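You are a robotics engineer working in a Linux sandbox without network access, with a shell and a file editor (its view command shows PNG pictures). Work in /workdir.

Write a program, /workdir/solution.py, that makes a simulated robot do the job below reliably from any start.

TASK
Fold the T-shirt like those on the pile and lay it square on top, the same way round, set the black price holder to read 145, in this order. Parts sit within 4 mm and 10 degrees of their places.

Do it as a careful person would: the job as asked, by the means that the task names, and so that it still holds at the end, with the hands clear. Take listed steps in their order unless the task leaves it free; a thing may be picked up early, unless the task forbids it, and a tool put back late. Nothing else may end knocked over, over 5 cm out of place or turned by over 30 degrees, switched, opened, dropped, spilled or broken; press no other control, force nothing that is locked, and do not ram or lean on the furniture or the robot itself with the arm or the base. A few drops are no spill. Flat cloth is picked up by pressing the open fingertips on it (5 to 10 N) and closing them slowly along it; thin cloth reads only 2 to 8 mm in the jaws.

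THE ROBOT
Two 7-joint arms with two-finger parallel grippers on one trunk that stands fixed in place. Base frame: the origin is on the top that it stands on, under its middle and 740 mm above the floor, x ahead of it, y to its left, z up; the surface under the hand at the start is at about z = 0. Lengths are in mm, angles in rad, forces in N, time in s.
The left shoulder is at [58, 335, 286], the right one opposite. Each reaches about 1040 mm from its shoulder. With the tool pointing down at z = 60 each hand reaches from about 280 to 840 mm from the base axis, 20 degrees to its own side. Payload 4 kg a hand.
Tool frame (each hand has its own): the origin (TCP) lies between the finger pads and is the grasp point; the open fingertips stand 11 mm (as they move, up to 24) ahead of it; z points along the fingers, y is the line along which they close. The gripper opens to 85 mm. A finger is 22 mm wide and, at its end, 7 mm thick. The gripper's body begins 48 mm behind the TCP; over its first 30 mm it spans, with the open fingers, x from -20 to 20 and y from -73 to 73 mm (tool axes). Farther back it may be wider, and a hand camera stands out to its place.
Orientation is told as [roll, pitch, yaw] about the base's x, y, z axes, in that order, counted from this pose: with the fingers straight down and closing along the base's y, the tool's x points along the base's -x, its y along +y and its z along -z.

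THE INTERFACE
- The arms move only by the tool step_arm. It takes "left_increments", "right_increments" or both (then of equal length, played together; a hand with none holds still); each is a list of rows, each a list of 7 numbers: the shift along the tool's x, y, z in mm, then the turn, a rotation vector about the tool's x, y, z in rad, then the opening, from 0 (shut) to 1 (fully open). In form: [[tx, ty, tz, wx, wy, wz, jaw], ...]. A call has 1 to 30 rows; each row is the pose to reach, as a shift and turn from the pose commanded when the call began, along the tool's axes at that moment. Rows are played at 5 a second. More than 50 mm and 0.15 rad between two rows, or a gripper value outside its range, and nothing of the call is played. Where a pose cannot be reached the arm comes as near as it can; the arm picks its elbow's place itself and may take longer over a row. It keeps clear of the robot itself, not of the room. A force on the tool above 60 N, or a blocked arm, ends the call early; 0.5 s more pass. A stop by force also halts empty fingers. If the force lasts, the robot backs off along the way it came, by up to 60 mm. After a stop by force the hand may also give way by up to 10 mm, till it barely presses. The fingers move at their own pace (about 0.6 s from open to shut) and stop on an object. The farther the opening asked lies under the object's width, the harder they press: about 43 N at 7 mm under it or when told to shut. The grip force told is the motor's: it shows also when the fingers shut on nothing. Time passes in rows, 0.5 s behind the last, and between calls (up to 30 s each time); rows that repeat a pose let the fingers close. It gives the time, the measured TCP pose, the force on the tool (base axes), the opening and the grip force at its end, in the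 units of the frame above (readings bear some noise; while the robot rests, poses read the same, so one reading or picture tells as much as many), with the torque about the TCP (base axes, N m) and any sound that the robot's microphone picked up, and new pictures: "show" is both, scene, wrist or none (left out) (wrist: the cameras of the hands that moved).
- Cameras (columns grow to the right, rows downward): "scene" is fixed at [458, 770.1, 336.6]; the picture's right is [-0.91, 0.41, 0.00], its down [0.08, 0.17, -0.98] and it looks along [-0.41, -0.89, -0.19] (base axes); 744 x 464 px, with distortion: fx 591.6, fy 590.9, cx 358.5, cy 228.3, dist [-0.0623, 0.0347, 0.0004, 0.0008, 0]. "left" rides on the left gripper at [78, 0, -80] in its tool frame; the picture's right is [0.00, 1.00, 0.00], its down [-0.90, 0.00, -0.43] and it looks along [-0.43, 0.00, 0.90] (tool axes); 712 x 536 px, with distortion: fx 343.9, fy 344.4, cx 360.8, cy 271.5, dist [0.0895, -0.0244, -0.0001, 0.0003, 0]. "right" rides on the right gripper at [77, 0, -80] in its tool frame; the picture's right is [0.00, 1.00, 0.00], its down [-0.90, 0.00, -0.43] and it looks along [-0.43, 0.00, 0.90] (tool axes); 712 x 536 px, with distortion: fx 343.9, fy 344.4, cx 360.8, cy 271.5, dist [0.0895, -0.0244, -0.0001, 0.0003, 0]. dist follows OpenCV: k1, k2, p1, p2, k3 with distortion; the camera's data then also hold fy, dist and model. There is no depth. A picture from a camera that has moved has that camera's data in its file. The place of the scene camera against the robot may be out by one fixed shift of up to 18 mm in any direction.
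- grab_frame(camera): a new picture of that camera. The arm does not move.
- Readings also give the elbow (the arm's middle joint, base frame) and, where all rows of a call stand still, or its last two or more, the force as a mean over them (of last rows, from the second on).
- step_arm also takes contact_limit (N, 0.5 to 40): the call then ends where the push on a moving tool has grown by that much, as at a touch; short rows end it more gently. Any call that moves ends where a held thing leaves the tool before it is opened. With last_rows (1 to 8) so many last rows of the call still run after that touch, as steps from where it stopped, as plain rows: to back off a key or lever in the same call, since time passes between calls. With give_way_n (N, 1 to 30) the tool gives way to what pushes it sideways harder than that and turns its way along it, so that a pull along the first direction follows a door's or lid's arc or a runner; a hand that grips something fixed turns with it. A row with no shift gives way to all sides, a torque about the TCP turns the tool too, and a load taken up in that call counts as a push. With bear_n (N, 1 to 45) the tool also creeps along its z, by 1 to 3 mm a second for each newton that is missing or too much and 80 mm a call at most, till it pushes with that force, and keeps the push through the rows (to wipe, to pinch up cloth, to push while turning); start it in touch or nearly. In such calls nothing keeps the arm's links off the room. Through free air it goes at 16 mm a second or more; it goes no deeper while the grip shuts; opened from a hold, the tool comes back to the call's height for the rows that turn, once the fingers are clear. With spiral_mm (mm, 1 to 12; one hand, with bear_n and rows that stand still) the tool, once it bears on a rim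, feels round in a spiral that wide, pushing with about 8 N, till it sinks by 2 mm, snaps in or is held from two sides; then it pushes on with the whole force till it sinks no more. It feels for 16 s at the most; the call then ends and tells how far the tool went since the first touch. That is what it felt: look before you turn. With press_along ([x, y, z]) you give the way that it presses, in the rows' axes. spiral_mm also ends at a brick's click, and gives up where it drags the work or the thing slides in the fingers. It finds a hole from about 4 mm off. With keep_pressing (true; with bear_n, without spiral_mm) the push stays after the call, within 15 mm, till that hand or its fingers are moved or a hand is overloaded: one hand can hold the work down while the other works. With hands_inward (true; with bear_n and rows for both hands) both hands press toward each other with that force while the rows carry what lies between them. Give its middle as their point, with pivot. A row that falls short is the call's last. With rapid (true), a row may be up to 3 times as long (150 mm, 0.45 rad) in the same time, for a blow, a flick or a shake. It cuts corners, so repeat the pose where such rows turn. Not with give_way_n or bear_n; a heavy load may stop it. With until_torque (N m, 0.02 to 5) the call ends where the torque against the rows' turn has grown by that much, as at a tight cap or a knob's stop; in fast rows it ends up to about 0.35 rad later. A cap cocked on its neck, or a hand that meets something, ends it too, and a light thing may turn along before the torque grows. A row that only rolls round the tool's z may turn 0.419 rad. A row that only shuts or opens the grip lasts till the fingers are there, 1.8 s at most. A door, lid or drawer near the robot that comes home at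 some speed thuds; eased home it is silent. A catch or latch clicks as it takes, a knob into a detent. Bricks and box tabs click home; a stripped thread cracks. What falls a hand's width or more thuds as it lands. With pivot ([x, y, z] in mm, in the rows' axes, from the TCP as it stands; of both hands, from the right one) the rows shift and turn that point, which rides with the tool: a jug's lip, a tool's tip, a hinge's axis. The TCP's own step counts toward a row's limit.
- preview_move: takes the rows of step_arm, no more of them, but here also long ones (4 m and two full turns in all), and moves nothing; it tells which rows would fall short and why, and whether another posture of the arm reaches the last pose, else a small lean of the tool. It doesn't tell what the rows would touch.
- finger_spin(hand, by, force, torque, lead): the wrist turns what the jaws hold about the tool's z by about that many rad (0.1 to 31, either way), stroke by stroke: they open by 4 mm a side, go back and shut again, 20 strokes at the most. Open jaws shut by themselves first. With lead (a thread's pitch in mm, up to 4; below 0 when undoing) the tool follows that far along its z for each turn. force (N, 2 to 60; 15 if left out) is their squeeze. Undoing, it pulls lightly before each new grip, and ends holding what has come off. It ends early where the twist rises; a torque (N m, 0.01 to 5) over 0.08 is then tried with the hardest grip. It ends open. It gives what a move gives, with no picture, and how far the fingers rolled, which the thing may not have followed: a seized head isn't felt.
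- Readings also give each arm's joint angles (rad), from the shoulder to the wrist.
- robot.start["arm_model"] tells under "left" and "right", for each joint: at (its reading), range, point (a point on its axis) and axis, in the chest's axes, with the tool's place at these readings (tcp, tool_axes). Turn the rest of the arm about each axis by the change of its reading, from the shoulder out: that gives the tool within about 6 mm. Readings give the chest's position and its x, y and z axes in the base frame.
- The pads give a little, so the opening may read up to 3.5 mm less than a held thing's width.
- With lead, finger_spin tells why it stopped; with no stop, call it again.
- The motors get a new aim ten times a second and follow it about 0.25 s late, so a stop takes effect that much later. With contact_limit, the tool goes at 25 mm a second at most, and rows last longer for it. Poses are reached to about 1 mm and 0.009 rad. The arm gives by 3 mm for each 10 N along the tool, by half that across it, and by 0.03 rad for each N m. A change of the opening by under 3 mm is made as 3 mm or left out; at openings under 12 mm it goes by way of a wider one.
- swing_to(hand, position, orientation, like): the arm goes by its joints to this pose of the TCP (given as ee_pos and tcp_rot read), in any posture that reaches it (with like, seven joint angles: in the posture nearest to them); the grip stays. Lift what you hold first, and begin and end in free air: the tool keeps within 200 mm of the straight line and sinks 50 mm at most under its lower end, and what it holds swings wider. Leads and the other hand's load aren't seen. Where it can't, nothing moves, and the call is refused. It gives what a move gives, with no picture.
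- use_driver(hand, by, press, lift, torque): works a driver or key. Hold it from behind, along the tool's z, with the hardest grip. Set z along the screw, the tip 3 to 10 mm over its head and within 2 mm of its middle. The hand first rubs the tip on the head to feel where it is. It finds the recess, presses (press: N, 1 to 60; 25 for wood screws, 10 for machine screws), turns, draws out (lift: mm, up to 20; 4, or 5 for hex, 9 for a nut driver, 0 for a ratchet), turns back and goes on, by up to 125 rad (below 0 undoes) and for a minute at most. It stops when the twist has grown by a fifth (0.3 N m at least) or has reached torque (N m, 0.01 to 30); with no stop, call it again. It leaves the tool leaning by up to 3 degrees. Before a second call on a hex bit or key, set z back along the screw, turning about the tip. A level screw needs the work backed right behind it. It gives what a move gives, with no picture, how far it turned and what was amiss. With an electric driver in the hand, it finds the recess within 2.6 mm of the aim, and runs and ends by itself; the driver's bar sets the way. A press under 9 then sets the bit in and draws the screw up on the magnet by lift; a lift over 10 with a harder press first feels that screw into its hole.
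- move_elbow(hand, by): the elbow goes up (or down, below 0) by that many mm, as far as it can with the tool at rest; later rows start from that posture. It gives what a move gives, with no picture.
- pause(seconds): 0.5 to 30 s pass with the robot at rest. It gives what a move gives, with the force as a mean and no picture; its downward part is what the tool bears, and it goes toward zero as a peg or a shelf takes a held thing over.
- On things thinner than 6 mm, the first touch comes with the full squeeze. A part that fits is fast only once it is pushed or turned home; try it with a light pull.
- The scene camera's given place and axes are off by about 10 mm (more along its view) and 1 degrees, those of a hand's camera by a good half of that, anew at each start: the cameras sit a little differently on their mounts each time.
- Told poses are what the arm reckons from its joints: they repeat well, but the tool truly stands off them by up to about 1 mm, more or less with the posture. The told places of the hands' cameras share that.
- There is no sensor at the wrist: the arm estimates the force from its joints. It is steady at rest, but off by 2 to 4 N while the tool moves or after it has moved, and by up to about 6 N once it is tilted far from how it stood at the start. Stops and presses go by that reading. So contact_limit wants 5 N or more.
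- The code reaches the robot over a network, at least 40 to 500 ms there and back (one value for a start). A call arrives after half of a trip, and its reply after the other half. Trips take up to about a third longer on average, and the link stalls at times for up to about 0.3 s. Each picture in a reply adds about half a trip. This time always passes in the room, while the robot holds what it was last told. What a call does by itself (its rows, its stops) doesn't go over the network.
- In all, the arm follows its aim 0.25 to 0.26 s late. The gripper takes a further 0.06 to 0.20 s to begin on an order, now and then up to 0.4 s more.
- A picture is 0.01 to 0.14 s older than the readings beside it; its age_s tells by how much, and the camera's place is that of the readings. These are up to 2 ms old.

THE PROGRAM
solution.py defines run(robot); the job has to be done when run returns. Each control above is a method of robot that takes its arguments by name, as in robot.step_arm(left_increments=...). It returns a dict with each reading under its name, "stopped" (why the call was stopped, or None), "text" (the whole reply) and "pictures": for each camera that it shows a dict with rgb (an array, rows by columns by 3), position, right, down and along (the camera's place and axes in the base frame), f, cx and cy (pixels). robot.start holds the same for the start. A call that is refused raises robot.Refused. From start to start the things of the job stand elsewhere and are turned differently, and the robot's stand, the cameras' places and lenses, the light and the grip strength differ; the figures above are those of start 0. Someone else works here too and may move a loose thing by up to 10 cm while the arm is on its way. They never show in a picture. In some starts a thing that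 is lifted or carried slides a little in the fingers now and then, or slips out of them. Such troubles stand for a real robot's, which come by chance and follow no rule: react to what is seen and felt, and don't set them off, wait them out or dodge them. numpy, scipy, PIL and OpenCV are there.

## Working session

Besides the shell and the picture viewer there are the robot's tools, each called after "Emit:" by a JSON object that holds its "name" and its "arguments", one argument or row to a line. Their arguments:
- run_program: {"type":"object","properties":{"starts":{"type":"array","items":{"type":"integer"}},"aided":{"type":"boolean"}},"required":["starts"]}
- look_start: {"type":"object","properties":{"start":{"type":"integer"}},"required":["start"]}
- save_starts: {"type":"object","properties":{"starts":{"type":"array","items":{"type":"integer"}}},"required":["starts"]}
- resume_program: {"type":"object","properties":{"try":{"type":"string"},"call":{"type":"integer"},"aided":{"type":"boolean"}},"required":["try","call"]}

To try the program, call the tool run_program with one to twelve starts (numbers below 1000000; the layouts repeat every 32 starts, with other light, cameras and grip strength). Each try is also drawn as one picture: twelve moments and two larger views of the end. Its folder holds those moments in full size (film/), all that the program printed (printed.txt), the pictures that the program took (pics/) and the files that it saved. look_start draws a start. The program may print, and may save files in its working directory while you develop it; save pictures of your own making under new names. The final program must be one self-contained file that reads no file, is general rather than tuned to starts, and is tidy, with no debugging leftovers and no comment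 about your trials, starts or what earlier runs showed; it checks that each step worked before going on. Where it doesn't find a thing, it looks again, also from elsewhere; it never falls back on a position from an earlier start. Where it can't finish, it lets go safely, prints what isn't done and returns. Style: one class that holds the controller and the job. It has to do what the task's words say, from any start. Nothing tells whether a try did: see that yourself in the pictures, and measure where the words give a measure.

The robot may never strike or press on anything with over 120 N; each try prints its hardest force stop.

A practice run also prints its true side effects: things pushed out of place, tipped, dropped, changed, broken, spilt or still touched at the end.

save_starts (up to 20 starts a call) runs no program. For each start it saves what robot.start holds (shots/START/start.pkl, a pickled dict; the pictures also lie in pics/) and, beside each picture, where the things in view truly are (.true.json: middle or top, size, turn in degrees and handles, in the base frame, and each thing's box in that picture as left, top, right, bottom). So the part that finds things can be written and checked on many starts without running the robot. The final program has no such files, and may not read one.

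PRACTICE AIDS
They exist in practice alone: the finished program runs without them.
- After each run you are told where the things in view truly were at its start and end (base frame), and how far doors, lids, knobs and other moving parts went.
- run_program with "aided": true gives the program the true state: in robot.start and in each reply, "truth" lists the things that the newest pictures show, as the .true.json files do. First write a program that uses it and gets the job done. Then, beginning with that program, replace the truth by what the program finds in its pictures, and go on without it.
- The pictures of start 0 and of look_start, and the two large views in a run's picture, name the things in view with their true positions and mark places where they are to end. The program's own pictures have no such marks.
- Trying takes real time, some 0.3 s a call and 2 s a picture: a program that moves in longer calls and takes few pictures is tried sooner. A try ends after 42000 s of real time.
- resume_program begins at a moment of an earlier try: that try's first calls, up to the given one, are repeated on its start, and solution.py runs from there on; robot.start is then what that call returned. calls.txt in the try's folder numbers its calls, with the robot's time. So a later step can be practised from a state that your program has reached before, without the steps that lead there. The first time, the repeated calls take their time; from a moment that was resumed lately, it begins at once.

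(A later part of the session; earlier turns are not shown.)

```bash
cd /workdir; sed -n 1,420p dev/job.py
```

```text
"""Folds a T-shirt onto its pile, then sets a price holder to 145."""
import itertools

import cv2
import numpy as np
from scipy.spatial.transform import Rotation

HANDS = ("left", "right")
OTHER = {"left": "right", "right": "left"}
SIDE = {"left": 1.0, "right": -1.0}
UP = np.array([0.0, 0.0, 1.0])
ALL_ROUND, HALF_TURNS = np.arange(4) * np.pi / 2, np.arange(-2, 3) * np.pi

# The arm, in mm. The hand is a set of balls: place from the shut fingertips in tool axes, and radius.
TIP = 24.0
UPPER_ARM, FOREARM, WRIST = 420.8, 314.4, 309.5
HAND_BALLS = np.array([[0, 0, -275, 46], [0, 0, -215, 46], [0, 0, -160, 46], [0, 0, -115, 40], [78, 28, -115, 24],
                       [78, -28, -115, 24], [0, 44, -88, 24], [0, -44, -88, 24], [0, 28, -48, 17], [0, -28, -48, 17],
                       [0, 20, -14, 12], [0, -20, -14, 12]], float)
RADII = np.r_[np.full(9, 50.0), HAND_BALLS[:, 3]]
CAMERA, SIGHT = np.array([78.0, 0.0, -104.0]), np.array([-0.28, 0.0, 0.96])
SURVEY = {"left": [[380, 200, 380, -1.57, 0, 0], [350, 130, 300, -0.6, -0.1, 0.3], [430, 100, 340, 0, 0, 0],
                   [400, 100, 300, 0.8, 0.35, 0], [350, 120, 380, 1.57, 0, -0.1]],
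          "right": [[330, -330, 400, -1.57, 0, 0.15], [330, -400, 300, -0.6, -0.1, -0.3], [430, -480, 340, 0, 0, 0],
                    [400, -420, 300, 0.8, 0.35, 0], [380, -400, 380, 1.57, 0, 0]]}
# The table's red, green and blue against its green, by which the cameras' colours are evened out.
WOOD = np.array([1.2, 1.0, 0.69])
CELL = 2.0
GRID = np.stack(np.meshgrid(np.arange(-80, 780, CELL), np.arange(-820, 820, CELL), indexing="ij"), -1)

# Half of the flat shirt's outline, from the middle of its hem; half the sides of a folded one, and the pile's top.
HALF_SHIRT = np.array([[0, 153], [250, 153], [260, 190], [340, 235], [385, 135], [408, 65], [392, 0]], float)
SHIRT = np.r_[HALF_SHIRT, HALF_SHIRT[-2::-1] * [1, -1]]
NECKLINE = (0, 24, 50, 100), (402, 405, 413, 388)
FOLDED, PILE_TOP = np.array([114.5, 94.5]), 66.0
# The least shares of the sleeves, shoulders, collar and body that have to lie in place before folding.
FLAT = np.array([0.05, 0.05, 0.5, 0.5, 0.9, 0.94])
# The side creases' distance from the middle, and how far from the cross fold the packet is held.
CREASE, CLAMP = 86.0, 68.0
# How often the folding is begun, and the time (s) after which a stacked shirt is no longer taken off again.
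ATTEMPTS, PATIENCE = 8, 2600.0
PILE_GRID = np.stack(np.meshgrid(np.arange(-160, 160.0), np.arange(-150, 150.0), indexing="ij"), -1)

PRICE = "145"
# The digits' strokes, in half millimetres from the upper left of a tile's front.
STROKES = {"1": [(25, 14), (33, 8), (33, 54)],
           "4": [(37, 54), (37, 8), (29, 8), (19, 44), (41, 44)],
           "5": [(39, 8), (22, 8), (22, 27), (30, 23), (39, 26), (39, 48), (35, 54), (25, 54), (21, 43)]}
PITCH, SLOT_DEPTH, BOARD_TOP, TILE_HEIGHT, TILE_GRIP = 48.0, 16.0, 6.0, 58.0, 26.0
SOUNDINGS = [(along, aside) for aside in (0, 2.2, -2.2) for along in (0, 2.5, -2.5, 5, -5)] + [(7.5, 0), (-7.5, 0)]


def unit(v):
    v = np.asarray(v, float)
    return v / np.maximum(np.linalg.norm(v, axis=-1, keepdims=True), 1e-9)


def bearing(v):
    return np.arctan2(v[..., 1], v[..., 0])


def heading(angle):
    return np.stack([np.cos(angle), np.sin(angle)], -1)


def across(v):
    return np.stack([-v[..., 1], v[..., 0]], -1)


def wrap(angle):
    return (angle + np.pi) % (2 * np.pi) - np.pi


def axes(pose):
    """Tool axes (as columns) of poses [x, y, z, yaw, lean, side lean].

    x, y, z is the point between the shut fingertips and yaw the side on which the camera
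    stands. The fingers point down, leaning toward the camera's side and to the left of it.
    """
    pose = np.asarray(pose, float)
    flat = pose.reshape(-1, pose.shape[-1])
    zero = np.zeros(len(flat))
    turn = Rotation.from_rotvec(np.c_[zero, zero, flat[:, 3]]) * Rotation.from_rotvec(np.c_[flat[:, 5], -flat[:, 4], zero])
    return (turn.as_matrix() * [1, -1, -1]).reshape(pose.shape[:-1] + (3, 3))


def as_pose(tip, turn, about):
    """The pose with these tool axes whose yaw lies nearest to about."""
    z = turn[:, 2]
    lean = unit(z[:2]) * np.arccos(np.clip(-z[2], -1, 1))
    yaw = about + wrap(bearing(Rotation.from_rotvec([-lean[1], lean[0], 0]).apply(turn[:, 0])) - about)
    return np.r_[tip, yaw, lean @ heading(yaw), lean @ heading(yaw + np.pi / 2)]


def frames(places):
    """Axes (as columns) of things at places [x, y, z, yaw, pitch, roll]."""
    return Rotation.from_euler("ZYX", np.array(places)[..., 3:6]).as_matrix()


def raised(flat, z):
    return np.concatenate([flat, np.broadcast_to(z, flat.shape[:-1])[..., None]], -1)


def placed(points, place):
    """Flat points of a thing at [x, y, turn], in the base frame."""
    points = np.asarray(points, float)
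    return place[:2] + points[..., :1] * heading(place[2]) + points[..., 1:2] * across(heading(place[2]))


def local(points, place):
    off = np.asarray(points, float)[..., :2] - place[:2]
    return np.stack([off @ heading(place[2]), off @ across(heading(place[2]))], -1)


def is_blue(rgb):
    r, g, b = np.moveaxis(rgb.astype(np.float32), -1, 0)
    return (b > 1.25 * r + 4) & (g > 1.15 * r + 2) & (b < 1.75 * g + 4) & (g < 1.3 * b)


def patches(mask, least):
    """The mask's patches of at least so many square mm, filled, the largest first."""
    opened = cv2.morphologyEx(mask.astype(np.uint8), cv2.MORPH_OPEN, np.ones((3, 3)))
    outlines = cv2.findContours(opened, cv2.RETR_EXTERNAL, cv2.CHAIN_APPROX_NONE)[0]
    outlines = sorted((o for o in outlines if cv2.contourArea(o) * CELL ** 2 > least), key=cv2.contourArea, reverse=True)
    return [cv2.drawContours(np.zeros(mask.shape, np.uint8), [o], 0, 1, -1) > 0 for o in outlines]


def blue_patches(rgb, least):
    """1 on the blue cloth in a picture or map, its print included, else 0."""
    blue = cv2.morphologyEx(is_blue(rgb).astype(np.uint8), cv2.MORPH_CLOSE, np.ones((7, 7)))
    return sum(patches(blue, least), np.zeros(blue.shape, np.float32))


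def blurred(image, sigma):
    return cv2.GaussianBlur(image.astype(np.float32), (0, 0), sigma)


def median_of(maps, unseen):
    """The median of maps that hold nan where they show nothing."""
    stack = np.sort(maps, 0)
    count = np.isfinite(stack).sum(0, keepdims=True)
    middle = np.take_along_axis(stack, np.maximum(count - 1, 0) // 2, 0) + np.take_along_axis(stack, count // 2, 0)
    return np.where(count, middle / 2, unseen)[0]


def ring(hx, hy, z, x=0.0):
    corners = np.array([[x - hx, -hy, z], [x + hx, -hy, z], [x + hx, hy, z], [x - hx, hy, z]], float)
    return np.stack([corners, np.roll(corners, -1, 0)], 1)


def upright(hx, depth):
    """The edges of a tile that stands on an edge: those of its top, counted twice, and its corners down to a depth."""
    return np.concatenate([ring(hx, 3, 0), ring(hx, 3, 0), np.stack([ring(hx, 3, 0)[:, 0], ring(hx, 3, -depth)[:, 0]], 1)])


# Edges of the holder and of a tile, from the middle of their tops. A digit reads along x and faces -y.
HOLDER = np.concatenate([ring(78, 25, -23), ring(78, 25, -23), ring(75, 16, -18), ring(72, 10.5, 0)]
                        + [ring(19.6, 4.2, 0, x) for x in (-PITCH, 0, PITCH)])
TILE = upright(18, 38)


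def joined(*wishes):
    return {hand: [wish for part in wishes for wish in part[hand]] for hand in wishes[0]}


def aim(point, z, turn=0.0, lean=(0.0, 0.0), free=(0.3, 0.6, 0.5)):
    """A wish for the planner: the fingertips' place, the turn of the yaw since the wish before, the
    lean in base axes, and how freely (rad) yaw, lean and side lean may differ from these."""
    return np.r_[point[:2], z, turn, lean, free]


def note(*a):
    pass


class Job:
    def __init__(self, robot):
        self.robot = robot
        self.now = robot.start
        chest = np.array(robot.start["chest position"], float)
        model = robot.start["arm_model"]
        self.shoulder = {h: chest + [*model[h]["point"][0][:2], model[h]["point"][1][2]] for h in HANDS}
        self.jaw = {h: 1.0 for h in HANDS}
        self.mount, self.gains = {}, {}
        self.boxes = {"foot": (chest[0] - 40, chest[1], 0.0, 95, 65, 130), "pole": (chest[0] - 100, chest[1], 0.0, 110, 30, 700)}
        self.edge = self.wall = 2000.0

    # ------------------------------------------------------------------ moving

    def call(self, control, **arguments):
        reply = getattr(self.robot, control)(**arguments)
        if "left_ee_pos" in reply:
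            self.now = reply
        return reply

    def tool(self, hand):
        turn = Rotation.from_euler("xyz", self.now[hand + "_tcp_rot"]).as_matrix() * [-1, 1, -1]
        return np.array(self.now[hand + "_ee_pos"], float), turn

    def pose(self, hand):
        tcp, turn = self.tool(hand)
        ahead, roll = bearing(tcp - WRIST * turn[:, 2] - self.shoulder[hand]), -SIDE[hand] * self.now[hand + "_joint angles"][6]
        return as_pose(tcp + TIP * turn[:, 2], turn, ahead + 0.75 * roll)

    def gap(self, hand):
        return self.now[hand + "_finger_gap"]

    def rows(self, hand, track):
        tcp, turn = self.tool(hand)
        goal = axes(track)
        shift = (track[:, :3] - TIP * goal[:, :, 2] - tcp) @ turn
        return np.c_[shift, Rotation.from_matrix(turn.T @ goal).as_rotvec(), track[:, 6]].tolist()

    def move(self, *ways, speed=210.0, **options):
        """Moves through ways, each a dict from hand to pose, with the opening as a seventh number."""
        hands = [h for h in HANDS if any(h in way for way in ways)]
        at = {h: np.r_[self.pose(h), self.jaw[h]] for h in hands}
        track = {h: [] for h in hands}
        for way in ways:
            goal = {h: np.r_[way.get(h, ()), at[h][len(way.get(h, ())):]] for h in hands}
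            count = 1
            for h in hands:
                change = goal[h] - at[h]
                turn = abs(change[3]) + np.linalg.norm(change[4:6])
                count = max(count, int(np.ceil(5 * max(np.linalg.norm(change[:3]) / speed, turn / 0.62))))
            for h in hands:
                track[h].extend(np.linspace(at[h], goal[h], count + 1)[1:])
            at = goal
        for first in range(0, len(track[hands[0]]), 30):
            part = {h: np.array(track[h][first:first + 30]) for h in hands}
            reply = self.call("step_arm", **{h + "_increments": self.rows(h, part[h]) for h in hands}, **options)
            self.jaw.update({h: part[h][-1, 6] for h in hands})
            if reply["stopped"] or "out of reach" in reply["text"]:
                return False
        return True

    def grip(self, hands, opening, **options):
        return self.move({h: np.r_[self.pose(h), opening] for h in hands}, **options)

    # ------------------------------------------------------------------ planning

    def posture(self, hand, poses):
        """Elbow, wrist and tool axes with the elbow up, and how far the arm is stretched, bent and rolled."""
        turn = axes(poses)
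        shoulder = self.shoulder[hand]
        wrist = poses[..., :3] - (WRIST + TIP) * turn[..., 2]
        span = np.linalg.norm(wrist - shoulder, axis=-1, keepdims=True)
        along = (wrist - shoulder) / span
        part = np.minimum((span ** 2 + UPPER_ARM ** 2 - FOREARM ** 2) / (2 * span), UPPER_ARM - 1)
        elbow = shoulder + along * part + unit(UP - along * along[..., 2:]) * np.sqrt(UPPER_ARM ** 2 - part ** 2)
        forearm = np.einsum("...i,...ij->...j", unit(wrist - elbow), turn)
        about = poses[..., 3] - bearing(wrist - shoulder)
        roll = about + wrap(bearing(forearm) - about)
        return elbow, wrist, turn, span[..., 0], np.arccos(np.clip(forearm[..., 2], -1, 1)), roll

    def strain(self, poses):
        """By how much (mm) both arms' poses leave their reach or come too near to anything; zero is good."""
        found, balls = [], {}
        boxes = np.array(list(self.boxes.values()), float)
        for hand in HANDS:
            elbow, wrist, turn, span, bend, roll = self.posture(hand, poses[hand])
            shoulder, elbow, wrist = self.shoulder[hand], elbow[..., None, :], wrist[..., None, :]
            tool = poses[hand][..., None, :3] + np.einsum("...ij,kj->...ki", turn, HAND_BALLS[:, :3])
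            balls[hand] = np.concatenate([shoulder + (elbow - shoulder) * np.linspace(0, 1, 5)[:, None],
                                          elbow + (wrist - elbow) * np.linspace(0.25, 1, 4)[:, None], tool], -2)
            found.append(np.stack([262 - span, span - 712, 200 * (bend - 1.93), 200 * (0.25 - bend), 200 * (abs(roll) - 2.7),
                                   150 - np.linalg.norm(wrist[..., 0, :2] - shoulder[:2], axis=-1)], -1))
            found.append((HAND_BALLS[:, 3] + 6 - tool[..., 2])[..., :-2])
            found.append((balls[hand][..., 0] + RADII + 18 - self.wall)[..., 8:])
            for column in self.shoulder.values():
                off = tool - column
                off[..., 2] = np.maximum(off[..., 2], 0)
                found.append(HAND_BALLS[:, 3] + 66 - np.linalg.norm(off, axis=-1))
            off = tool[..., None, :2] - boxes[:, :2]
            out = np.stack([abs((off * heading(boxes[:, 2])).sum(-1)) - boxes[:, 3],
                            abs((off * across(heading(boxes[:, 2]))).sum(-1)) - boxes[:, 4], tool[..., 2:] - boxes[:, 5]], -1)
            distance = np.linalg.norm(np.maximum(out, 0), axis=-1) + np.minimum(out.max(-1), 0)
            found.append(HAND_BALLS[:, 3] + 8 - distance.min(-1))
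        apart = np.linalg.norm(balls["left"][..., None, :] - balls["right"][..., None, :, :], axis=-1) - RADII - RADII[:, None]
        found.append(25 - apart.min(-1))
        return np.maximum(np.concatenate(found, -1), 0)

    def strain_of(self, hand, poses):
        """The worst strain in each of one hand's poses, with the other hand where it is."""
        return self.strain({hand: poses, OTHER[hand]: np.broadcast_to(self.pose(OTHER[hand]), poses.shape)}).max(-1)

    def lean_to_reach(self, hand, points):
        """The least lean, straight from or to the shoulder, that brings each point within the arm's reach."""
        off, tilt = points[:, :3] - self.shoulder[hand], np.linspace(-1.3, 1.3, 27)[:, None]
        out = np.linalg.norm(off[:, :2], axis=1) - (WRIST + TIP) * np.sin(tilt)
        span = np.hypot(out, off[:, 2] + (WRIST + TIP) * np.cos(tilt))
        return unit(off[:, :2]) * tilt[(20 * abs(tilt) + np.max([0 * out, 265 - span, span - 710, 150 - out], 0)).argmin(0)]

    def plan(self, wishes, yaws=None):
        """Chooses the tool orientations for lists of wishes (see aim), one list a hand.

        A hand in yaws starts afresh at its first wish, with that yaw or the opposite one; any other goes on
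        from where it is. Returns the cost, the worst strain and the ways.
        """
        yaws = yaws or {}
        hands = list(wishes)
        wish = np.array([wishes[h] for h in hands], float)
        here = {h: self.pose(h) for h in HANDS}
        starts = []
        for hand, first in zip(hands, wish[:, 0]):
            ahead = bearing(first[:3] - self.shoulder[hand])
            options = [here[hand][3]]
            if hand in yaws:
                options = ahead + wrap(2 * (yaws[hand] - ahead)) / 2 + np.array([-np.pi, 0, np.pi])
                options = options[np.argsort(abs(options + wish[hands.index(hand), :, 3].sum() / 2 - ahead))[:2]]
            starts.append(options)

        def poses_of(x, start):
            change = x.reshape(len(x), len(hands), -1, 3) * wish[..., 6:]
            yaw = np.array(start)[:, None] + np.cumsum(wish[..., 3] + change[..., 0], -1)
            lean = np.stack([(wish[..., 4:6] * heading(yaw)).sum(-1), (wish[..., 4:6] * across(heading(yaw))).sum(-1)], -1)
            place = np.broadcast_to(wish[..., :3], yaw.shape + (3,))
            return np.concatenate([place, yaw[..., None], lean + change[..., 1:]], -1)

        def residuals(x, start):
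            ways = poses_of(x, start)
            poses = {}
            for hand in HANDS:
                way = ways[:, hands.index(hand)] if hand in hands else np.broadcast_to(here[hand], ways[:, 0].shape)
                before = way[:, :1] if hand in yaws else np.broadcast_to(here[hand], way[:, :1].shape)
                poses[hand] = np.concatenate([way, (way + np.concatenate([before, way[:, :-1]], 1)) / 2], 1)
            smooth = np.diff(ways[..., 4:], axis=2).reshape(len(x), -1)
            return np.c_[x, smooth, self.strain(poses).reshape(len(x), -1) / 3]

        best, reaching = None, np.array([self.lean_to_reach(h, points) for h, points in zip(hands, wish)])
        for start in itertools.product(*starts):
            facing = heading(np.array(start)[:, None] + np.cumsum(wish[..., 3], -1))
            x = np.stack([0 * facing[..., 0], (reaching * facing).sum(-1), (reaching * across(facing)).sum(-1)], -1)
            x = np.clip(x / wish[..., 6:], -2, 2).ravel()
            for _ in range(30):
                r = residuals(x + np.r_[np.zeros((1, len(x))), 1e-3 * np.eye(len(x))], start)
                slope = (r[1:] - r[0]) / 1e-3
                steps = np.array([np.linalg.solve(slope @ slope.T + damping * np.eye(len(x)), slope @ r[0])
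                                  for damping in (0, 10, 100, 1e3, 1e4)])
                steps /= np.maximum(1, 2.5 * abs(steps * wish[..., 6:].ravel()).max(1, keepdims=True))
                trials = x - np.concatenate([steps, 0.3 * steps, 0.1 * steps, 0 * steps[:1]])
                costs = (residuals(trials, start) ** 2).sum(1)
                x = trials[costs.argmin()]
                if costs.min() > 0.997 * costs[-1] - 0.01:
                    break
            if best is None or costs.min() < best[0]:
                worst = 3 * residuals(x[None], start)[0, len(x) + 2 * wish[:, 1:, 0].size:].max()
                best = costs.min(), worst, [dict(zip(hands, way)) for way in poses_of(x[None], start)[0].swapaxes(0, 1)]
        return best

    def swing(self, hand, pose):
        """Goes by the joints to a pose, into the posture with the elbow up."""
        elbow, wrist, turn, _, bend, roll = self.posture(hand, pose)
        upper, forearm = unit(elbow - self.shoulder[hand]), unit(wrist - elbow)
        normal = unit(np.cross(upper, forearm))
        outward = heading(bearing(wrist - self.shoulder[hand]))
        like = [-SIDE[hand] * bearing(outward), np.arctan2(upper[:2] @ outward, upper[2]), 0, np.arccos(upper @ forearm),
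                SIDE[hand] * np.arctan2(turn[:, 2] @ normal, turn[:, 2] @ np.cross(normal, forearm)), bend, -SIDE[hand] * roll]
        try:
            self.call("swing_to", hand=hand, position=(pose[:3] - TIP * turn[:, 2]).tolist(), like=[float(q) for q in like],
                      orientation=Rotation.from_matrix(turn * [-1, 1, -1]).as_euler("xyz").tolist())
        except self.robot.Refused:
            return False
        return True

    def travel(self, goal):
        """Takes the hands to poses through free air and leaves their elbows up. Tells whether they got there."""
        here = {h: self.pose(h) for h in HANDS}
        there = {h: goal.get(h, here[h])[:6] for h in HANDS}
        routes = [[there]] + [[{**here, h: there[h]}, there] for h in HANDS]
        for first, second in (HANDS, HANDS[::-1]):
            aside = np.r_[self.shoulder[first][:2] + [330, SIDE[first] * 60], 330, (here[first][3] + there[first][3]) / 2, 0, 0]
            routes.append([{first: aside, second: here[second]}, {first: aside, second: there[second]}, there])

        def cost(route):
            track = {h: np.concatenate([np.linspace(a[h], b[h], 9) for a, b in zip([here] + route, route)]) for h in HANDS}
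            strain = self.strain(track)
            return (strain - np.maximum(strain[0], strain[-1])).max() + 2 * len(route)

        above = {h: there[h] + [0, 0, max(0, 170 - there[h][2]), 0, 0, 0] for h in HANDS}
        routes += [[{h: above[h] if way[h] is there[h] else way[h] for h in HANDS} for way in route] + [there]
                   for route in routes]
        route = min(routes, key=cost)
        if not self.move(*[{h: np.r_[way[h], goal.get(h, here[h])[6:]] for h in HANDS} for way in route]):
            for hand in goal:
                self.swing(hand, there[hand])
        for hand in goal:
            if np.linalg.norm(self.posture(hand, self.pose(hand))[0] - self.now[hand + "_elbow"]) > 70:
                self.swing(hand, there[hand])
        return all(np.linalg.norm(self.pose(h)[:3] - there[h][:3]) + 100 * abs(axes(self.pose(h)) - axes(there[h])).max() < 10
                   for h in goal)

    # ------------------------------------------------------------------ cloth

    def holds(self, hands):
        return all(self.jaw[h] == 0 and 1.4 < self.gap(h) < 12 for h in hands)

    def pinch(self, way, opening):
        """Presses the open fingertips on cloth at the poses in way and shuts them slowly."""
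        near = {h: np.r_[p[:3] - 8 * axes(p)[:, 2], p[3:6], opening] for h, p in way.items()}
        self.move({h: p + [0, 0, 22, 0, 0, 0, 0] for h, p in near.items()}, near)
        self.move(*[{h: self.pose(h) for h in way}] * 8, bear_n=8)
        self.move(*[{h: np.r_[self.pose(h), share * opening] for h in way} for share in (0.75, 0.5, 0.25, 0, 0)], bear_n=8)

    def plan_pick(self, grips, onward, z=0.0):
        """Plans pinches at grips (for each hand, a point and the way into the cloth) and the wishes after them."""
        wishes = {h: [aim(point, z + 80), aim(point, z, free=(0.05, 0.6, 0.05)), *onward[h]] for h, (point, _) in grips.items()}
        return self.plan(wishes, {h: bearing(inward) + np.pi / 2 for h, (_, inward) in grips.items()})

    def pick(self, grips, onward, opening=0.4, z=0.0):
        """Pinches the cloth at grips, a little farther in where the jaws come up empty. Lets go of anything thick."""
        plan = self.plan_pick(grips, onward, z)
        note("pick", plan)
        hover, down = plan[2][:2]
        if plan[1] > 30 or not self.travel({h: np.r_[pose, opening] for h, pose in hover.items()}):
            return False
        for deeper in (0, 9, 20):
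            empty = [h for h in grips if not self.holds([h])]
            if empty:
                if deeper:
```

```bash
cd /workdir; sed -n 420,800p dev/job.py
```

```text
                if deeper:
                    self.move({h: np.r_[hover[h], opening] for h in empty})
                self.pinch({h: down[h] + np.r_[deeper * grips[h][1], 0, 0, 0, 0] for h in empty}, opening)
            thick = [h for h in empty if self.gap(h) >= 12]
            if thick:
                self.grip(thick, max(opening, *(self.gap(h) / 85 + 0.1 for h in thick)))
                self.move({h: hover[h] for h in thick})
                return False
        return self.holds(grips)

    def carry(self, wishes, **options):
        """Follows the wishes, unless the arms can't. Tells whether it did and the cloth is still held."""
        plan = self.plan(wishes)
        note("carry", plan)
        if plan[1] > 60:
            return False
        self.move(*plan[2], **options)
        return self.holds(wishes)

    def drop(self, hands=HANDS):
        """Opens those of the hands that are shut and takes them up."""
        shut = [h for h in hands if self.jaw[h] == 0]
        if shut:
            self.grip(shut, 0.4)
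            self.carry({h: [aim(self.pose(h), self.pose(h)[2] + 90)] for h in shut})

    def put_down(self):
        """Lowers whatever cloth is still held onto the lane, and lets go."""
        holding = [h for h in HANDS if self.holds([h]) and self.pose(h)[2] > 130]
        self.drop([h for h in HANDS if not self.holds([h])])
        if len(holding) == 1:
            self.stand_by(OTHER[holding[0]])
        if holding:
            ys = {h: self.lane + SIDE[h] * 120 * (len(holding) - 1) for h in holding}
            self.carry({h: [aim([400, y], self.pose(h)[2]), aim([330, y], 110)] for h, y in ys.items()})
        self.drop()

    def clearance(self, point):
        """The lowest height at which fingertips pass over the things near a point."""
        near = [box for box in self.boxes.values() if (abs(local(point, np.array(box[:3]))) - box[3:5]).max() < 28]
        return max((box[5] + 30 for box in near if box[5] < 200), default=0)

    def pair(self, middle, turn, span, z, change=0.0):
        """Wishes for both hands, span apart round middle; turn is that of the line between them, from the y axis."""
        points = {h: middle + SIDE[h] * span / 2 * across(heading(turn)) for h in HANDS}
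        return {h: [aim(point, max(z, self.clearance(point)), change)] for h, point in points.items()}

    def span(self):
        return np.linalg.norm(self.pose("left")[:3] - self.pose("right")[:3])

    def hoist(self, points, turn, z):
        """Wishes that take the cloth up from two points till it hangs over the lane, not quite taut."""
        left, right = points["left"][:2], points["right"][:2]
        span, middle = np.linalg.norm(left - right) - 20, np.array([400, self.lane])
        change = turn - wrap(bearing(left - right) - np.pi / 2)
        first = {h: [aim(points[h][:2] + SIDE[h] * 10 * unit(right - left), points[h][2] + 70)] for h in HANDS}
        return joined(first, *[self.pair(middle + rest * ((left + right) / 2 - middle), turn - rest * change, span, height * z,
                                         change / 3) for rest, height in ((2 / 3, 0.6), (1 / 3, 0.9), (0, 1))])

    def stretch(self, most):
        """Draws the hands apart, to this span at most. Tells whether the cloth has come taut between them."""
        out = np.r_[unit(self.pose("left")[:3] - self.pose("right")[:3]) * (most - self.span()) / 2, 0, 0, 0]
        return not self.move({h: self.pose(h) + SIDE[h] * out for h in HANDS}, speed=60, contact_limit=5) and self.holds(HANDS)

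    def lay(self, end, back, turn, drop):
        """Lays hanging cloth that long so that it trails from the hands at end along back, and lets go."""
        span = self.span() - 12
        slack = max(span - 340, 0)
        steps = zip((1, 0.85, 0.6, 0.4, 0.2, 0), (1, 0.68, 0.42, 0.27, 0.13, 0), (0, 0, 0.3, 0.7, 1, 1))
        held = self.carry(joined(*[self.pair(end + way * back, turn, span - gather * slack, 14 + height * (drop + 20))
                                   for way, height, gather in steps]))
        self.put_down()
        return held

    def trail(self, hand, low):
        """Wishes that hang the shirt from one hand and draw it out over the table; the way to its far end."""
        start, end = np.array([520, self.lane - 80 * SIDE[hand]]), np.array([220, self.lane + 160 * SIDE[hand]])
        wishes = [aim([400, self.lane], 400), aim(start, 590), aim(start + 0.15 * (end - start), 354 + 0.4 * low), aim(end, low)]
        return wishes, unit(start - end)

    def hang_out(self, mask):
        """Hangs the shirt by one end, then by its lowest point, and lays it down held by the two farthest corners."""
        middle = GRID[mask].mean(0)
        grips = [self.corner(mask, way) for way in heading(np.arange(0, 6.28, 0.4))]
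        grip = max(grips, key=lambda g: np.linalg.norm(g[0] - middle) - self.clearance(g[0])
                   - 3 * self.plan_pick({"right": g}, {"right": []})[1])
        for hand, low in (("right", 200), ("left", 280)):
            wishes, back = self.trail(hand, low)
            wishes = [aim(grip[0], 70), *wishes]
            if not self.pick({hand: grip}, {hand: wishes}, 0.5):
                return False
            self.drop([OTHER[hand]])
            self.stand_by(OTHER[hand])
            if not self.carry({hand: wishes}):
                return False
            shots = [shot for spot in ((380, 130, 400), (500, 120, 310)) for shot in self.glance({OTHER[hand]: spot})]
            mask = self.find_shirt(shots)[0]
            if not mask.any():
                return False
            grip = self.corner(mask, back)
            note("trail", self.find_shirt(shots), [grip])
        if not self.pick({"right": grip}, {"right": [aim([400, self.lane - 200], 300)]}, 0.5):
            return False
        return self.spread(np.array([200, self.lane]), 310)

    def spread(self, end, drop, turn=0.0, back=None):
        """Lifts what both hands hold, draws it taut and lays it down."""
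        if not self.carry(self.hoist({h: self.pose(h) for h in HANDS}, turn, drop + 45)) or not self.stretch(570):
            return False
        note("SPAN", self.span())
        return self.lay(end, np.array([min(drop + 80, 650 - end[0]), 0]) if back is None else back, turn, drop)

    def respread(self, grips, end, drop, turn=0.0, back=None):
        onward = self.hoist({h: np.r_[point, 0] for h, (point, _) in grips.items()}, turn, drop + 45)
        return self.pick(grips, onward) and self.spread(end, drop, turn, back)

    def spread_by_apex(self, mask):
        """Lays the shirt down anew by the corner that hung lowest and the nearer of the two that were held."""
        apex = self.corner(mask, heading(0.0))
        ends = {h: self.corner(mask, unit([-1, SIDE[h]])) for h in HANDS}
        hand = min(HANDS, key=lambda h: abs(np.linalg.norm(ends[h][0] - apex[0]) - 280))
        grips = {hand: ends[hand], OTHER[hand]: apex}
        note("apex", None, grips.values())
        return self.respread(grips, np.array([175, self.lane - 25 * SIDE[hand]]), 420)

    def share_out(self, corners, face_up):
        """Which hand takes which of a left and a right corner for the shirt to end face down, and how far they turn."""
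        grips = dict(zip(HANDS, corners[::-1] if face_up == (self.ahead > 0) else corners))
        return grips, wrap(bearing(grips["left"][0] - grips["right"][0]) - np.pi / 2)

    def spread_by_shoulders(self, mask, turn, face_up):
        """Lays the shirt face down by its sleeves, so that the hem trails and comes to lie open."""
        corners = [self.corner(mask, heading(turn + side * np.pi / 4)) for side in (1, -1)]
        (grips, turn), ahead = self.share_out(corners, face_up), self.ahead
        if abs(turn) > 1.85:
            grips, ahead = {h: grips[OTHER[h]] for h in HANDS}, -ahead
        note("shoulders", None, corners)
        start, end = (160, 570) if ahead > 0 else (650, 175)
        return self.respread(grips, np.array([end, self.lane]), 400, back=np.array([start - end, 0]))

    def spread_by_hem(self, corners, face_up):
        """Lays the shirt face down by its hem. Where the hands would cross, it first gets a quarter turn.

        A hem by which the shirt is turned over is left with a flap, so the quarter turn goes the way that needs none.
        """
        grips, turn = self.share_out(corners, face_up)
        note("hem", None, corners)
        if abs(turn) > 1.85:
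            quarter, end = (-np.sign(turn) if face_up else self.ahead) * np.pi / 2, np.array([375, self.lane + 80])
            if not self.respread({h: grips[OTHER[h]] for h in HANDS}, end, 412, quarter, np.array([0, -200])):
                return False
            mask = self.look()[0]
            ways = {h: -SIDE[h] * across(heading(quarter)) for h in HANDS}
            grips = {h: self.corner(mask, unit(way + [0, 1]), end + 150 * way + [0, 15]) for h, way in ways.items()}
            note("quarter", None, grips.values())
        end = np.array([self.hem_x + 28 * self.ahead, self.lane])
        return self.respread(grips, end, 412, back=np.array([(650 if self.ahead > 0 else 260) - end[0], 0]))

    def lay_out(self):
        """Gets the shirt to lie flat on its face, turned against the pile. Gives its place and outline."""
        steps = [None, None]
        for _ in range(14):
            mask, colours = self.look()
            if not mask.any():
                mask, colours = self.find_shirt(self.survey(40))
            if not mask.any():
                return None
            place, corners = self.find_hem(mask)
            face_up, stuck, sleeves = self.shows_print(mask, colours), not corners, False
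            if corners:
                place, uneven = self.find_middle(mask, place)
                shares, aligned = self.flatness(mask, place), self.ahead * np.cos(place[2])
                shares[-1] += 0.02 * max(steps.count("shoulders") - 1, 0)
                short, sleeves = shares < FLAT, shares[:2].min() > 0.15
                note("flat", (place, uneven, shares))
                if not face_up and not short.any() and uneven < 4 and aligned > 0.978:
                    return place, mask
                stuck = aligned > 0.95 and (short[-1] or steps[-2] == "hem")
            tangled = not corners and (steps[-1] is None or steps[-2:] == ["apex", "apex"])
            if tangled or steps.count("hem") > 3 or steps[-2:] == [None, None]:
                steps = [None, "hang" if self.hang_out(mask) else None]
            elif stuck and steps[-1] == "hem" or face_up and sleeves and steps[-1] != "shoulders":
                turn = place[2] if corners else np.arccos(self.ahead)
                steps.append("shoulders" if self.spread_by_shoulders(mask, turn, face_up) else None)
            elif corners:
                steps.append("hem" if self.spread_by_hem(corners, face_up) else None)
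            else:
                steps.append("apex" if self.spread_by_apex(mask) else None)
            self.put_down()
        return None

    def fold_over(self, moves, opening=0.35):
        """Takes points of the cloth's edge, one a hand, in arcs to their goals and lays them down there at a height."""
        grips, arcs = [], []
        for start, goal, z in moves:
            way, height = unit(goal - start), 14 + 0.31 * np.linalg.norm(goal - start)
            grips.append((start, way))
            arcs.append([aim(start + share * (goal - start), rise * height + share * z * (1 - rise), lean=-lean * way)
                         for share, rise, lean in ((0.15, 0.7, 0), (0.5, 1, 0), (0.85, 0.7, 0.3), (1, 0, 0.4))])
        if len(moves) == 1:
            self.stand_by(OTHER[self.hand_for(moves[0][0])])
            hands = [self.hand_for(moves[0][0])]
        else:
            hands = min(HANDS, HANDS[::-1], key=lambda order: self.plan_pick(dict(zip(order, grips)), dict(zip(order, arcs)))[0])
        grips, arcs = dict(zip(hands, grips)), dict(zip(hands, arcs))
        note("grips", None, grips.values())
        if self.pick(grips, arcs, opening):
            self.carry(arcs, speed=150)
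            self.grip(hands, opening)
            self.carry({h: [aim(self.pose(h)[:2] + 20 * way, self.pose(h)[2] + 80, lean=-0.4 * way)]
                        for h, (_, way) in grips.items()})
        self.drop()

    @staticmethod
    def overhangs(mask, place, side):
        """Moves that fold in the hem's corner and the sleeve on one side, as far as they lie beyond the crease.

        The bend takes up some cloth, so a taut flap is laid less far in than a bunched one. The hem
        is folded narrower than the shoulders, so that it stays hidden under them.
        """
        points = local(GRID[mask], place) * [1, side]
        hem = np.percentile(points[:, 0], 1)
        moves = []
        for first, last, width, bunched, z in ((hem + 22, hem + 40, CREASE - 6, 120, 14), (290, 375, CREASE, 175, 22)):
            part = points[(points[:, 0] > first) & (points[:, 0] < last)]
            if len(part) and part[:, 1].max() > CREASE + 30:
                x, y = part[part[:, 1] > part[:, 1].max() - 12, 0].mean(), part[:, 1].max() - 11
                crease = width + np.clip((y + 11 - bunched) / 3, 0, 20)
                moves.append((*placed(np.array([[x, y], [x, 2 * crease - y]]) * [1, side], place), z))
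        return moves

    def fold_sides(self, place, mask):
        """Folds the flat shirt to a strip. Gives the strip, if it is even."""
        for _ in range(5):
            moves = max((self.overhangs(mask, place, side) for side in (1, -1)), key=len)
            if moves:
                self.fold_over(moves)
                mask = self.look()[0]
        return self.find_strip(mask, place[2])

    @staticmethod
    def roll(points, way, track):
        """Wishes that take both hands from their points along a track of shifts along way, heights and leans."""
        return {h: [aim(points[h][:2] + shift * way, z, lean=lean * way) for shift, z, lean in track] for h in HANDS}

    def fold_shoulders(self, place, half, mask, retries=2):
        """Draws the strip out by its shoulders and rolls them back over the hem, so low that the sleeves stay in.

        Half way it looks where the hem has come to lie. Gives the packet's place and half sides, if it is neat.
        """
        points, ahead, grips = local(GRID[mask & (GRID[..., 0] < self.edge + 4)], place), heading(place[2]), {}
        beyond = 4 * FOLDED[0] + 22 - 2 * half[0]
        for hand in HANDS:
            side = SIDE[hand] * self.ahead
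            y = side * (np.percentile(side * points[points[:, 0] > points[:, 0].max() - 60, 1], 98) - 15)
            grips[hand] = placed([points[abs(points[:, 1] - y) < 8, 0].max() - 18, y], place), -ahead
        note("grips", None, grips.values())
        track = ((25, 40, 0), (130, 65, 0.3), (115, 110, 0.3), (15, 128, 0.3), (-130, 122, 0.1), (-330, 26, 0.5))
        picked = self.pick(grips, self.roll({h: grips[h][0] for h in HANDS}, ahead, track))
        held = {h: self.pose(h)[:2] for h in HANDS}
        if not picked or not self.carry(self.roll(held, ahead, track[:-1]), speed=150):
            self.carry(self.roll(held, ahead, ((0, 20, 0),)), speed=150)
            self.drop()
            strip = retries and self.find_strip(self.look()[0], place[2])
            return strip and self.fold_shoulders(*strip, retries - 1)
        far, width = (held["left"] + held["right"]) / 2 + 130 * ahead, (held["left"] - held["right"]) @ across(ahead)
        found = self.find_shirt([self.picture(h) for h in HANDS])
        note("look", found)
        points = local(GRID[found[0]], place)
        if not len(points):
            return None
        end = np.percentile(points[:, 0], 1.5)
        hem = placed([end, np.percentile(points[points[:, 0] < end + 60, 1], [3, 97]).mean()], place)
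        way = unit(far - hem)
        note("roll", (local(hem, place), wrap(bearing(way) - place[2]), width))
        ends = {h: hem - beyond * way + SIDE[h] * width / 2 * across(way) for h in HANDS}
        self.carry(self.roll(ends, way, ((60, 78, 0.4), (0, 26, 0.5))), speed=150)
        self.grip(HANDS, 0.4)
        self.carry(self.roll(ends, way, ((-20, 106, 0.4),)))
        mask, colours = self.look(hem[0] + 50 * self.ahead)
        packet, half, fill, excess = self.find_box(GRID[mask], bearing(-way))
        note("packet", (packet, half, fill, excess, self.shows_print(mask, colours)), packet)
        neat = abs(half - FOLDED).max() < 20 and fill > 0.9 and excess < 20 and self.shows_print(mask, colours)
        return (packet, half) if neat else None

    def scoops(self, packet, half, depth):
        """The way on which both hands take the packet by its sides near the fold and lay it on the pile, collar first."""
        here = np.r_[placed([CLAMP - half[0], 0], packet), packet[2]]
        there = np.r_[placed([CLAMP - half[0] - 2, 0], self.pile), packet[2] + wrap(self.pile[2] - packet[2])]
        stations = [(here, *station) for station in ((0, -52, 80), (0, -52, 10), (0, 0, 10), (0, 0, 60), (20, 0, PILE_TOP + 190))]
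        stations += [(there, ahead, reach, PILE_TOP + z) for ahead, reach, z in
                     ((135, 0, 190), (125, 0, 150), (65, 0, 105), (20, 0, 60), (0, 0, 24), (0, -55, 30), (0, -55, 130))]
        ways = {}
        for hand in HANDS:
            side, options = -SIDE[hand] * self.ahead, []
            for toe, tilt, camera in itertools.product(np.arange(-0.8, 0.81, 0.1), (0.55, 0.7, 0.85), (0, np.pi)):
                inward = side * (toe - np.pi / 2)
                yaw = inward + side * np.pi / 2 + camera
                way = np.array([np.r_[placed([ahead, side * (half[1] - depth)] + reach * heading(inward), place), z,
                                      place[2] + yaw, tilt * heading(inward - yaw)] for place, ahead, reach, z in stations])
                way[:, 3] -= 2 * np.pi * np.round(self.posture(hand, way)[5].mean() / (2 * np.pi))
                strain = self.strain({hand: way, OTHER[hand]: np.broadcast_to(self.rest(OTHER[hand]), way.shape)}).max()
                options.append((strain + 25 * toe ** 2 - 40 * tilt + 2 * abs(self.posture(hand, way)[5]).max(), way))
            ways[hand] = min(options, key=lambda option: option[0])[1]
        return [dict(zip(HANDS, way)) for way in zip(*ways.values())]

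    def transfer(self, packet, half):
        """Scoops the packet up with all its layers, draws it taut and lays it on the pile."""
        self.locate_pile()
        above, beside, under, lifted, *laying, down, out, clear = self.scoops(packet, half, 27)
        self.travel({h: np.r_[above[h], 0.6] for h in HANDS})
        self.move({h: beside[h] + [0, 0, 28, 0, 0, 0] for h in HANDS})
        for hand in HANDS:
            self.move({hand: beside[hand]}, speed=25, contact_limit=5)
        level = {h: self.pose(h)[2] for h in HANDS}
        for deeper in (0, 0.25):
            thin = [h for h in HANDS if self.jaw[h] or self.gap(h) < 5]
            if thin:
                self.grip(thin, 0.6)
                self.move({h: np.r_[(under[h] + deeper * (under[h] - beside[h]))[:2], level[h], under[h][3:]] for h in thin},
                          speed=60)
                self.grip(thin, 0.0)
                note("gaps", [self.gap(h) for h in HANDS])
        if not self.holds(HANDS):
            return False
        self.move({h: np.r_[self.pose(h)[:2], lifted[h][2:]] for h in HANDS}, speed=150)
        self.stretch(self.span() + 44)
        wider = (self.span() - np.linalg.norm(lifted["left"][:2] - lifted["right"][:2])) / 2 - 3
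        note("wider", wider)
        for way in (*laying, down, out, clear):
            apart = unit(way["left"][:2] - way["right"][:2])
            for hand in HANDS:
                way[hand][:2] += SIDE[hand] * wider * apart
        if not self.move(*laying[:2], speed=150) or not self.holds(HANDS):
            return False
        note("scene")
        self.move(*laying[2:], down, speed=120)
        self.grip(HANDS, 0.4)
        self.move(out, clear, speed=120)
        return True

    def take_off(self):
        """Lifts the shirt straight up off the pile."""
        hand, point = self.hand_for(self.pile), placed([20, 0], self.pile)
        wishes = {hand: [aim(point, PILE_TOP + z) for z in (150, 390)]}
        self.stand_by(OTHER[hand])
        if self.pick({hand: (point, heading(self.pile[2]))}, wishes, 0.5, PILE_TOP + 20):
            self.carry(wishes)

    def fold_shirt(self):
        """Lays the shirt out, folds it and stacks it; begins anew where a step comes out badly."""
        for attempt in range(ATTEMPTS):
            flat = self.lay_out()
            strip = flat and self.fold_sides(*flat)
            packet = strip and self.fold_shoulders(*strip)
            note("cycle", (bool(flat), bool(strip), bool(packet)))
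            if packet and self.transfer(*packet):
                if self.misfit(2.0 * attempt) < 0:
                    return True
                if attempt == ATTEMPTS - 1 or self.now["clock"] > PATIENCE:
                    print("Not done well: the shirt lies on the pile, but not as neatly as asked.")
                    return True
                self.take_off()
            self.put_down()
            if self.now["clock"] > 1.3 * PATIENCE:
                break
        return False

    # ------------------------------------------------------------------ seeing

    def snapshot(self, hand):
        return {**self.call("grab_frame", camera=hand)["pictures"][hand], "open": self.jaw[hand] > 0.9}

    def corrected(self, hand, shot):
        return {**self.mounted(shot, self.mount[hand]), "rgb": cv2.transform(shot["rgb"], np.diag(self.gains[hand]))}

    def picture(self, hand):
        return self.corrected(hand, self.snapshot(hand))

    def view(self, hand, target, yaw, distance, lean=0.0):
        """Pictures of a point with the camera on the side yaw: one, or none where the arm can't."""
```

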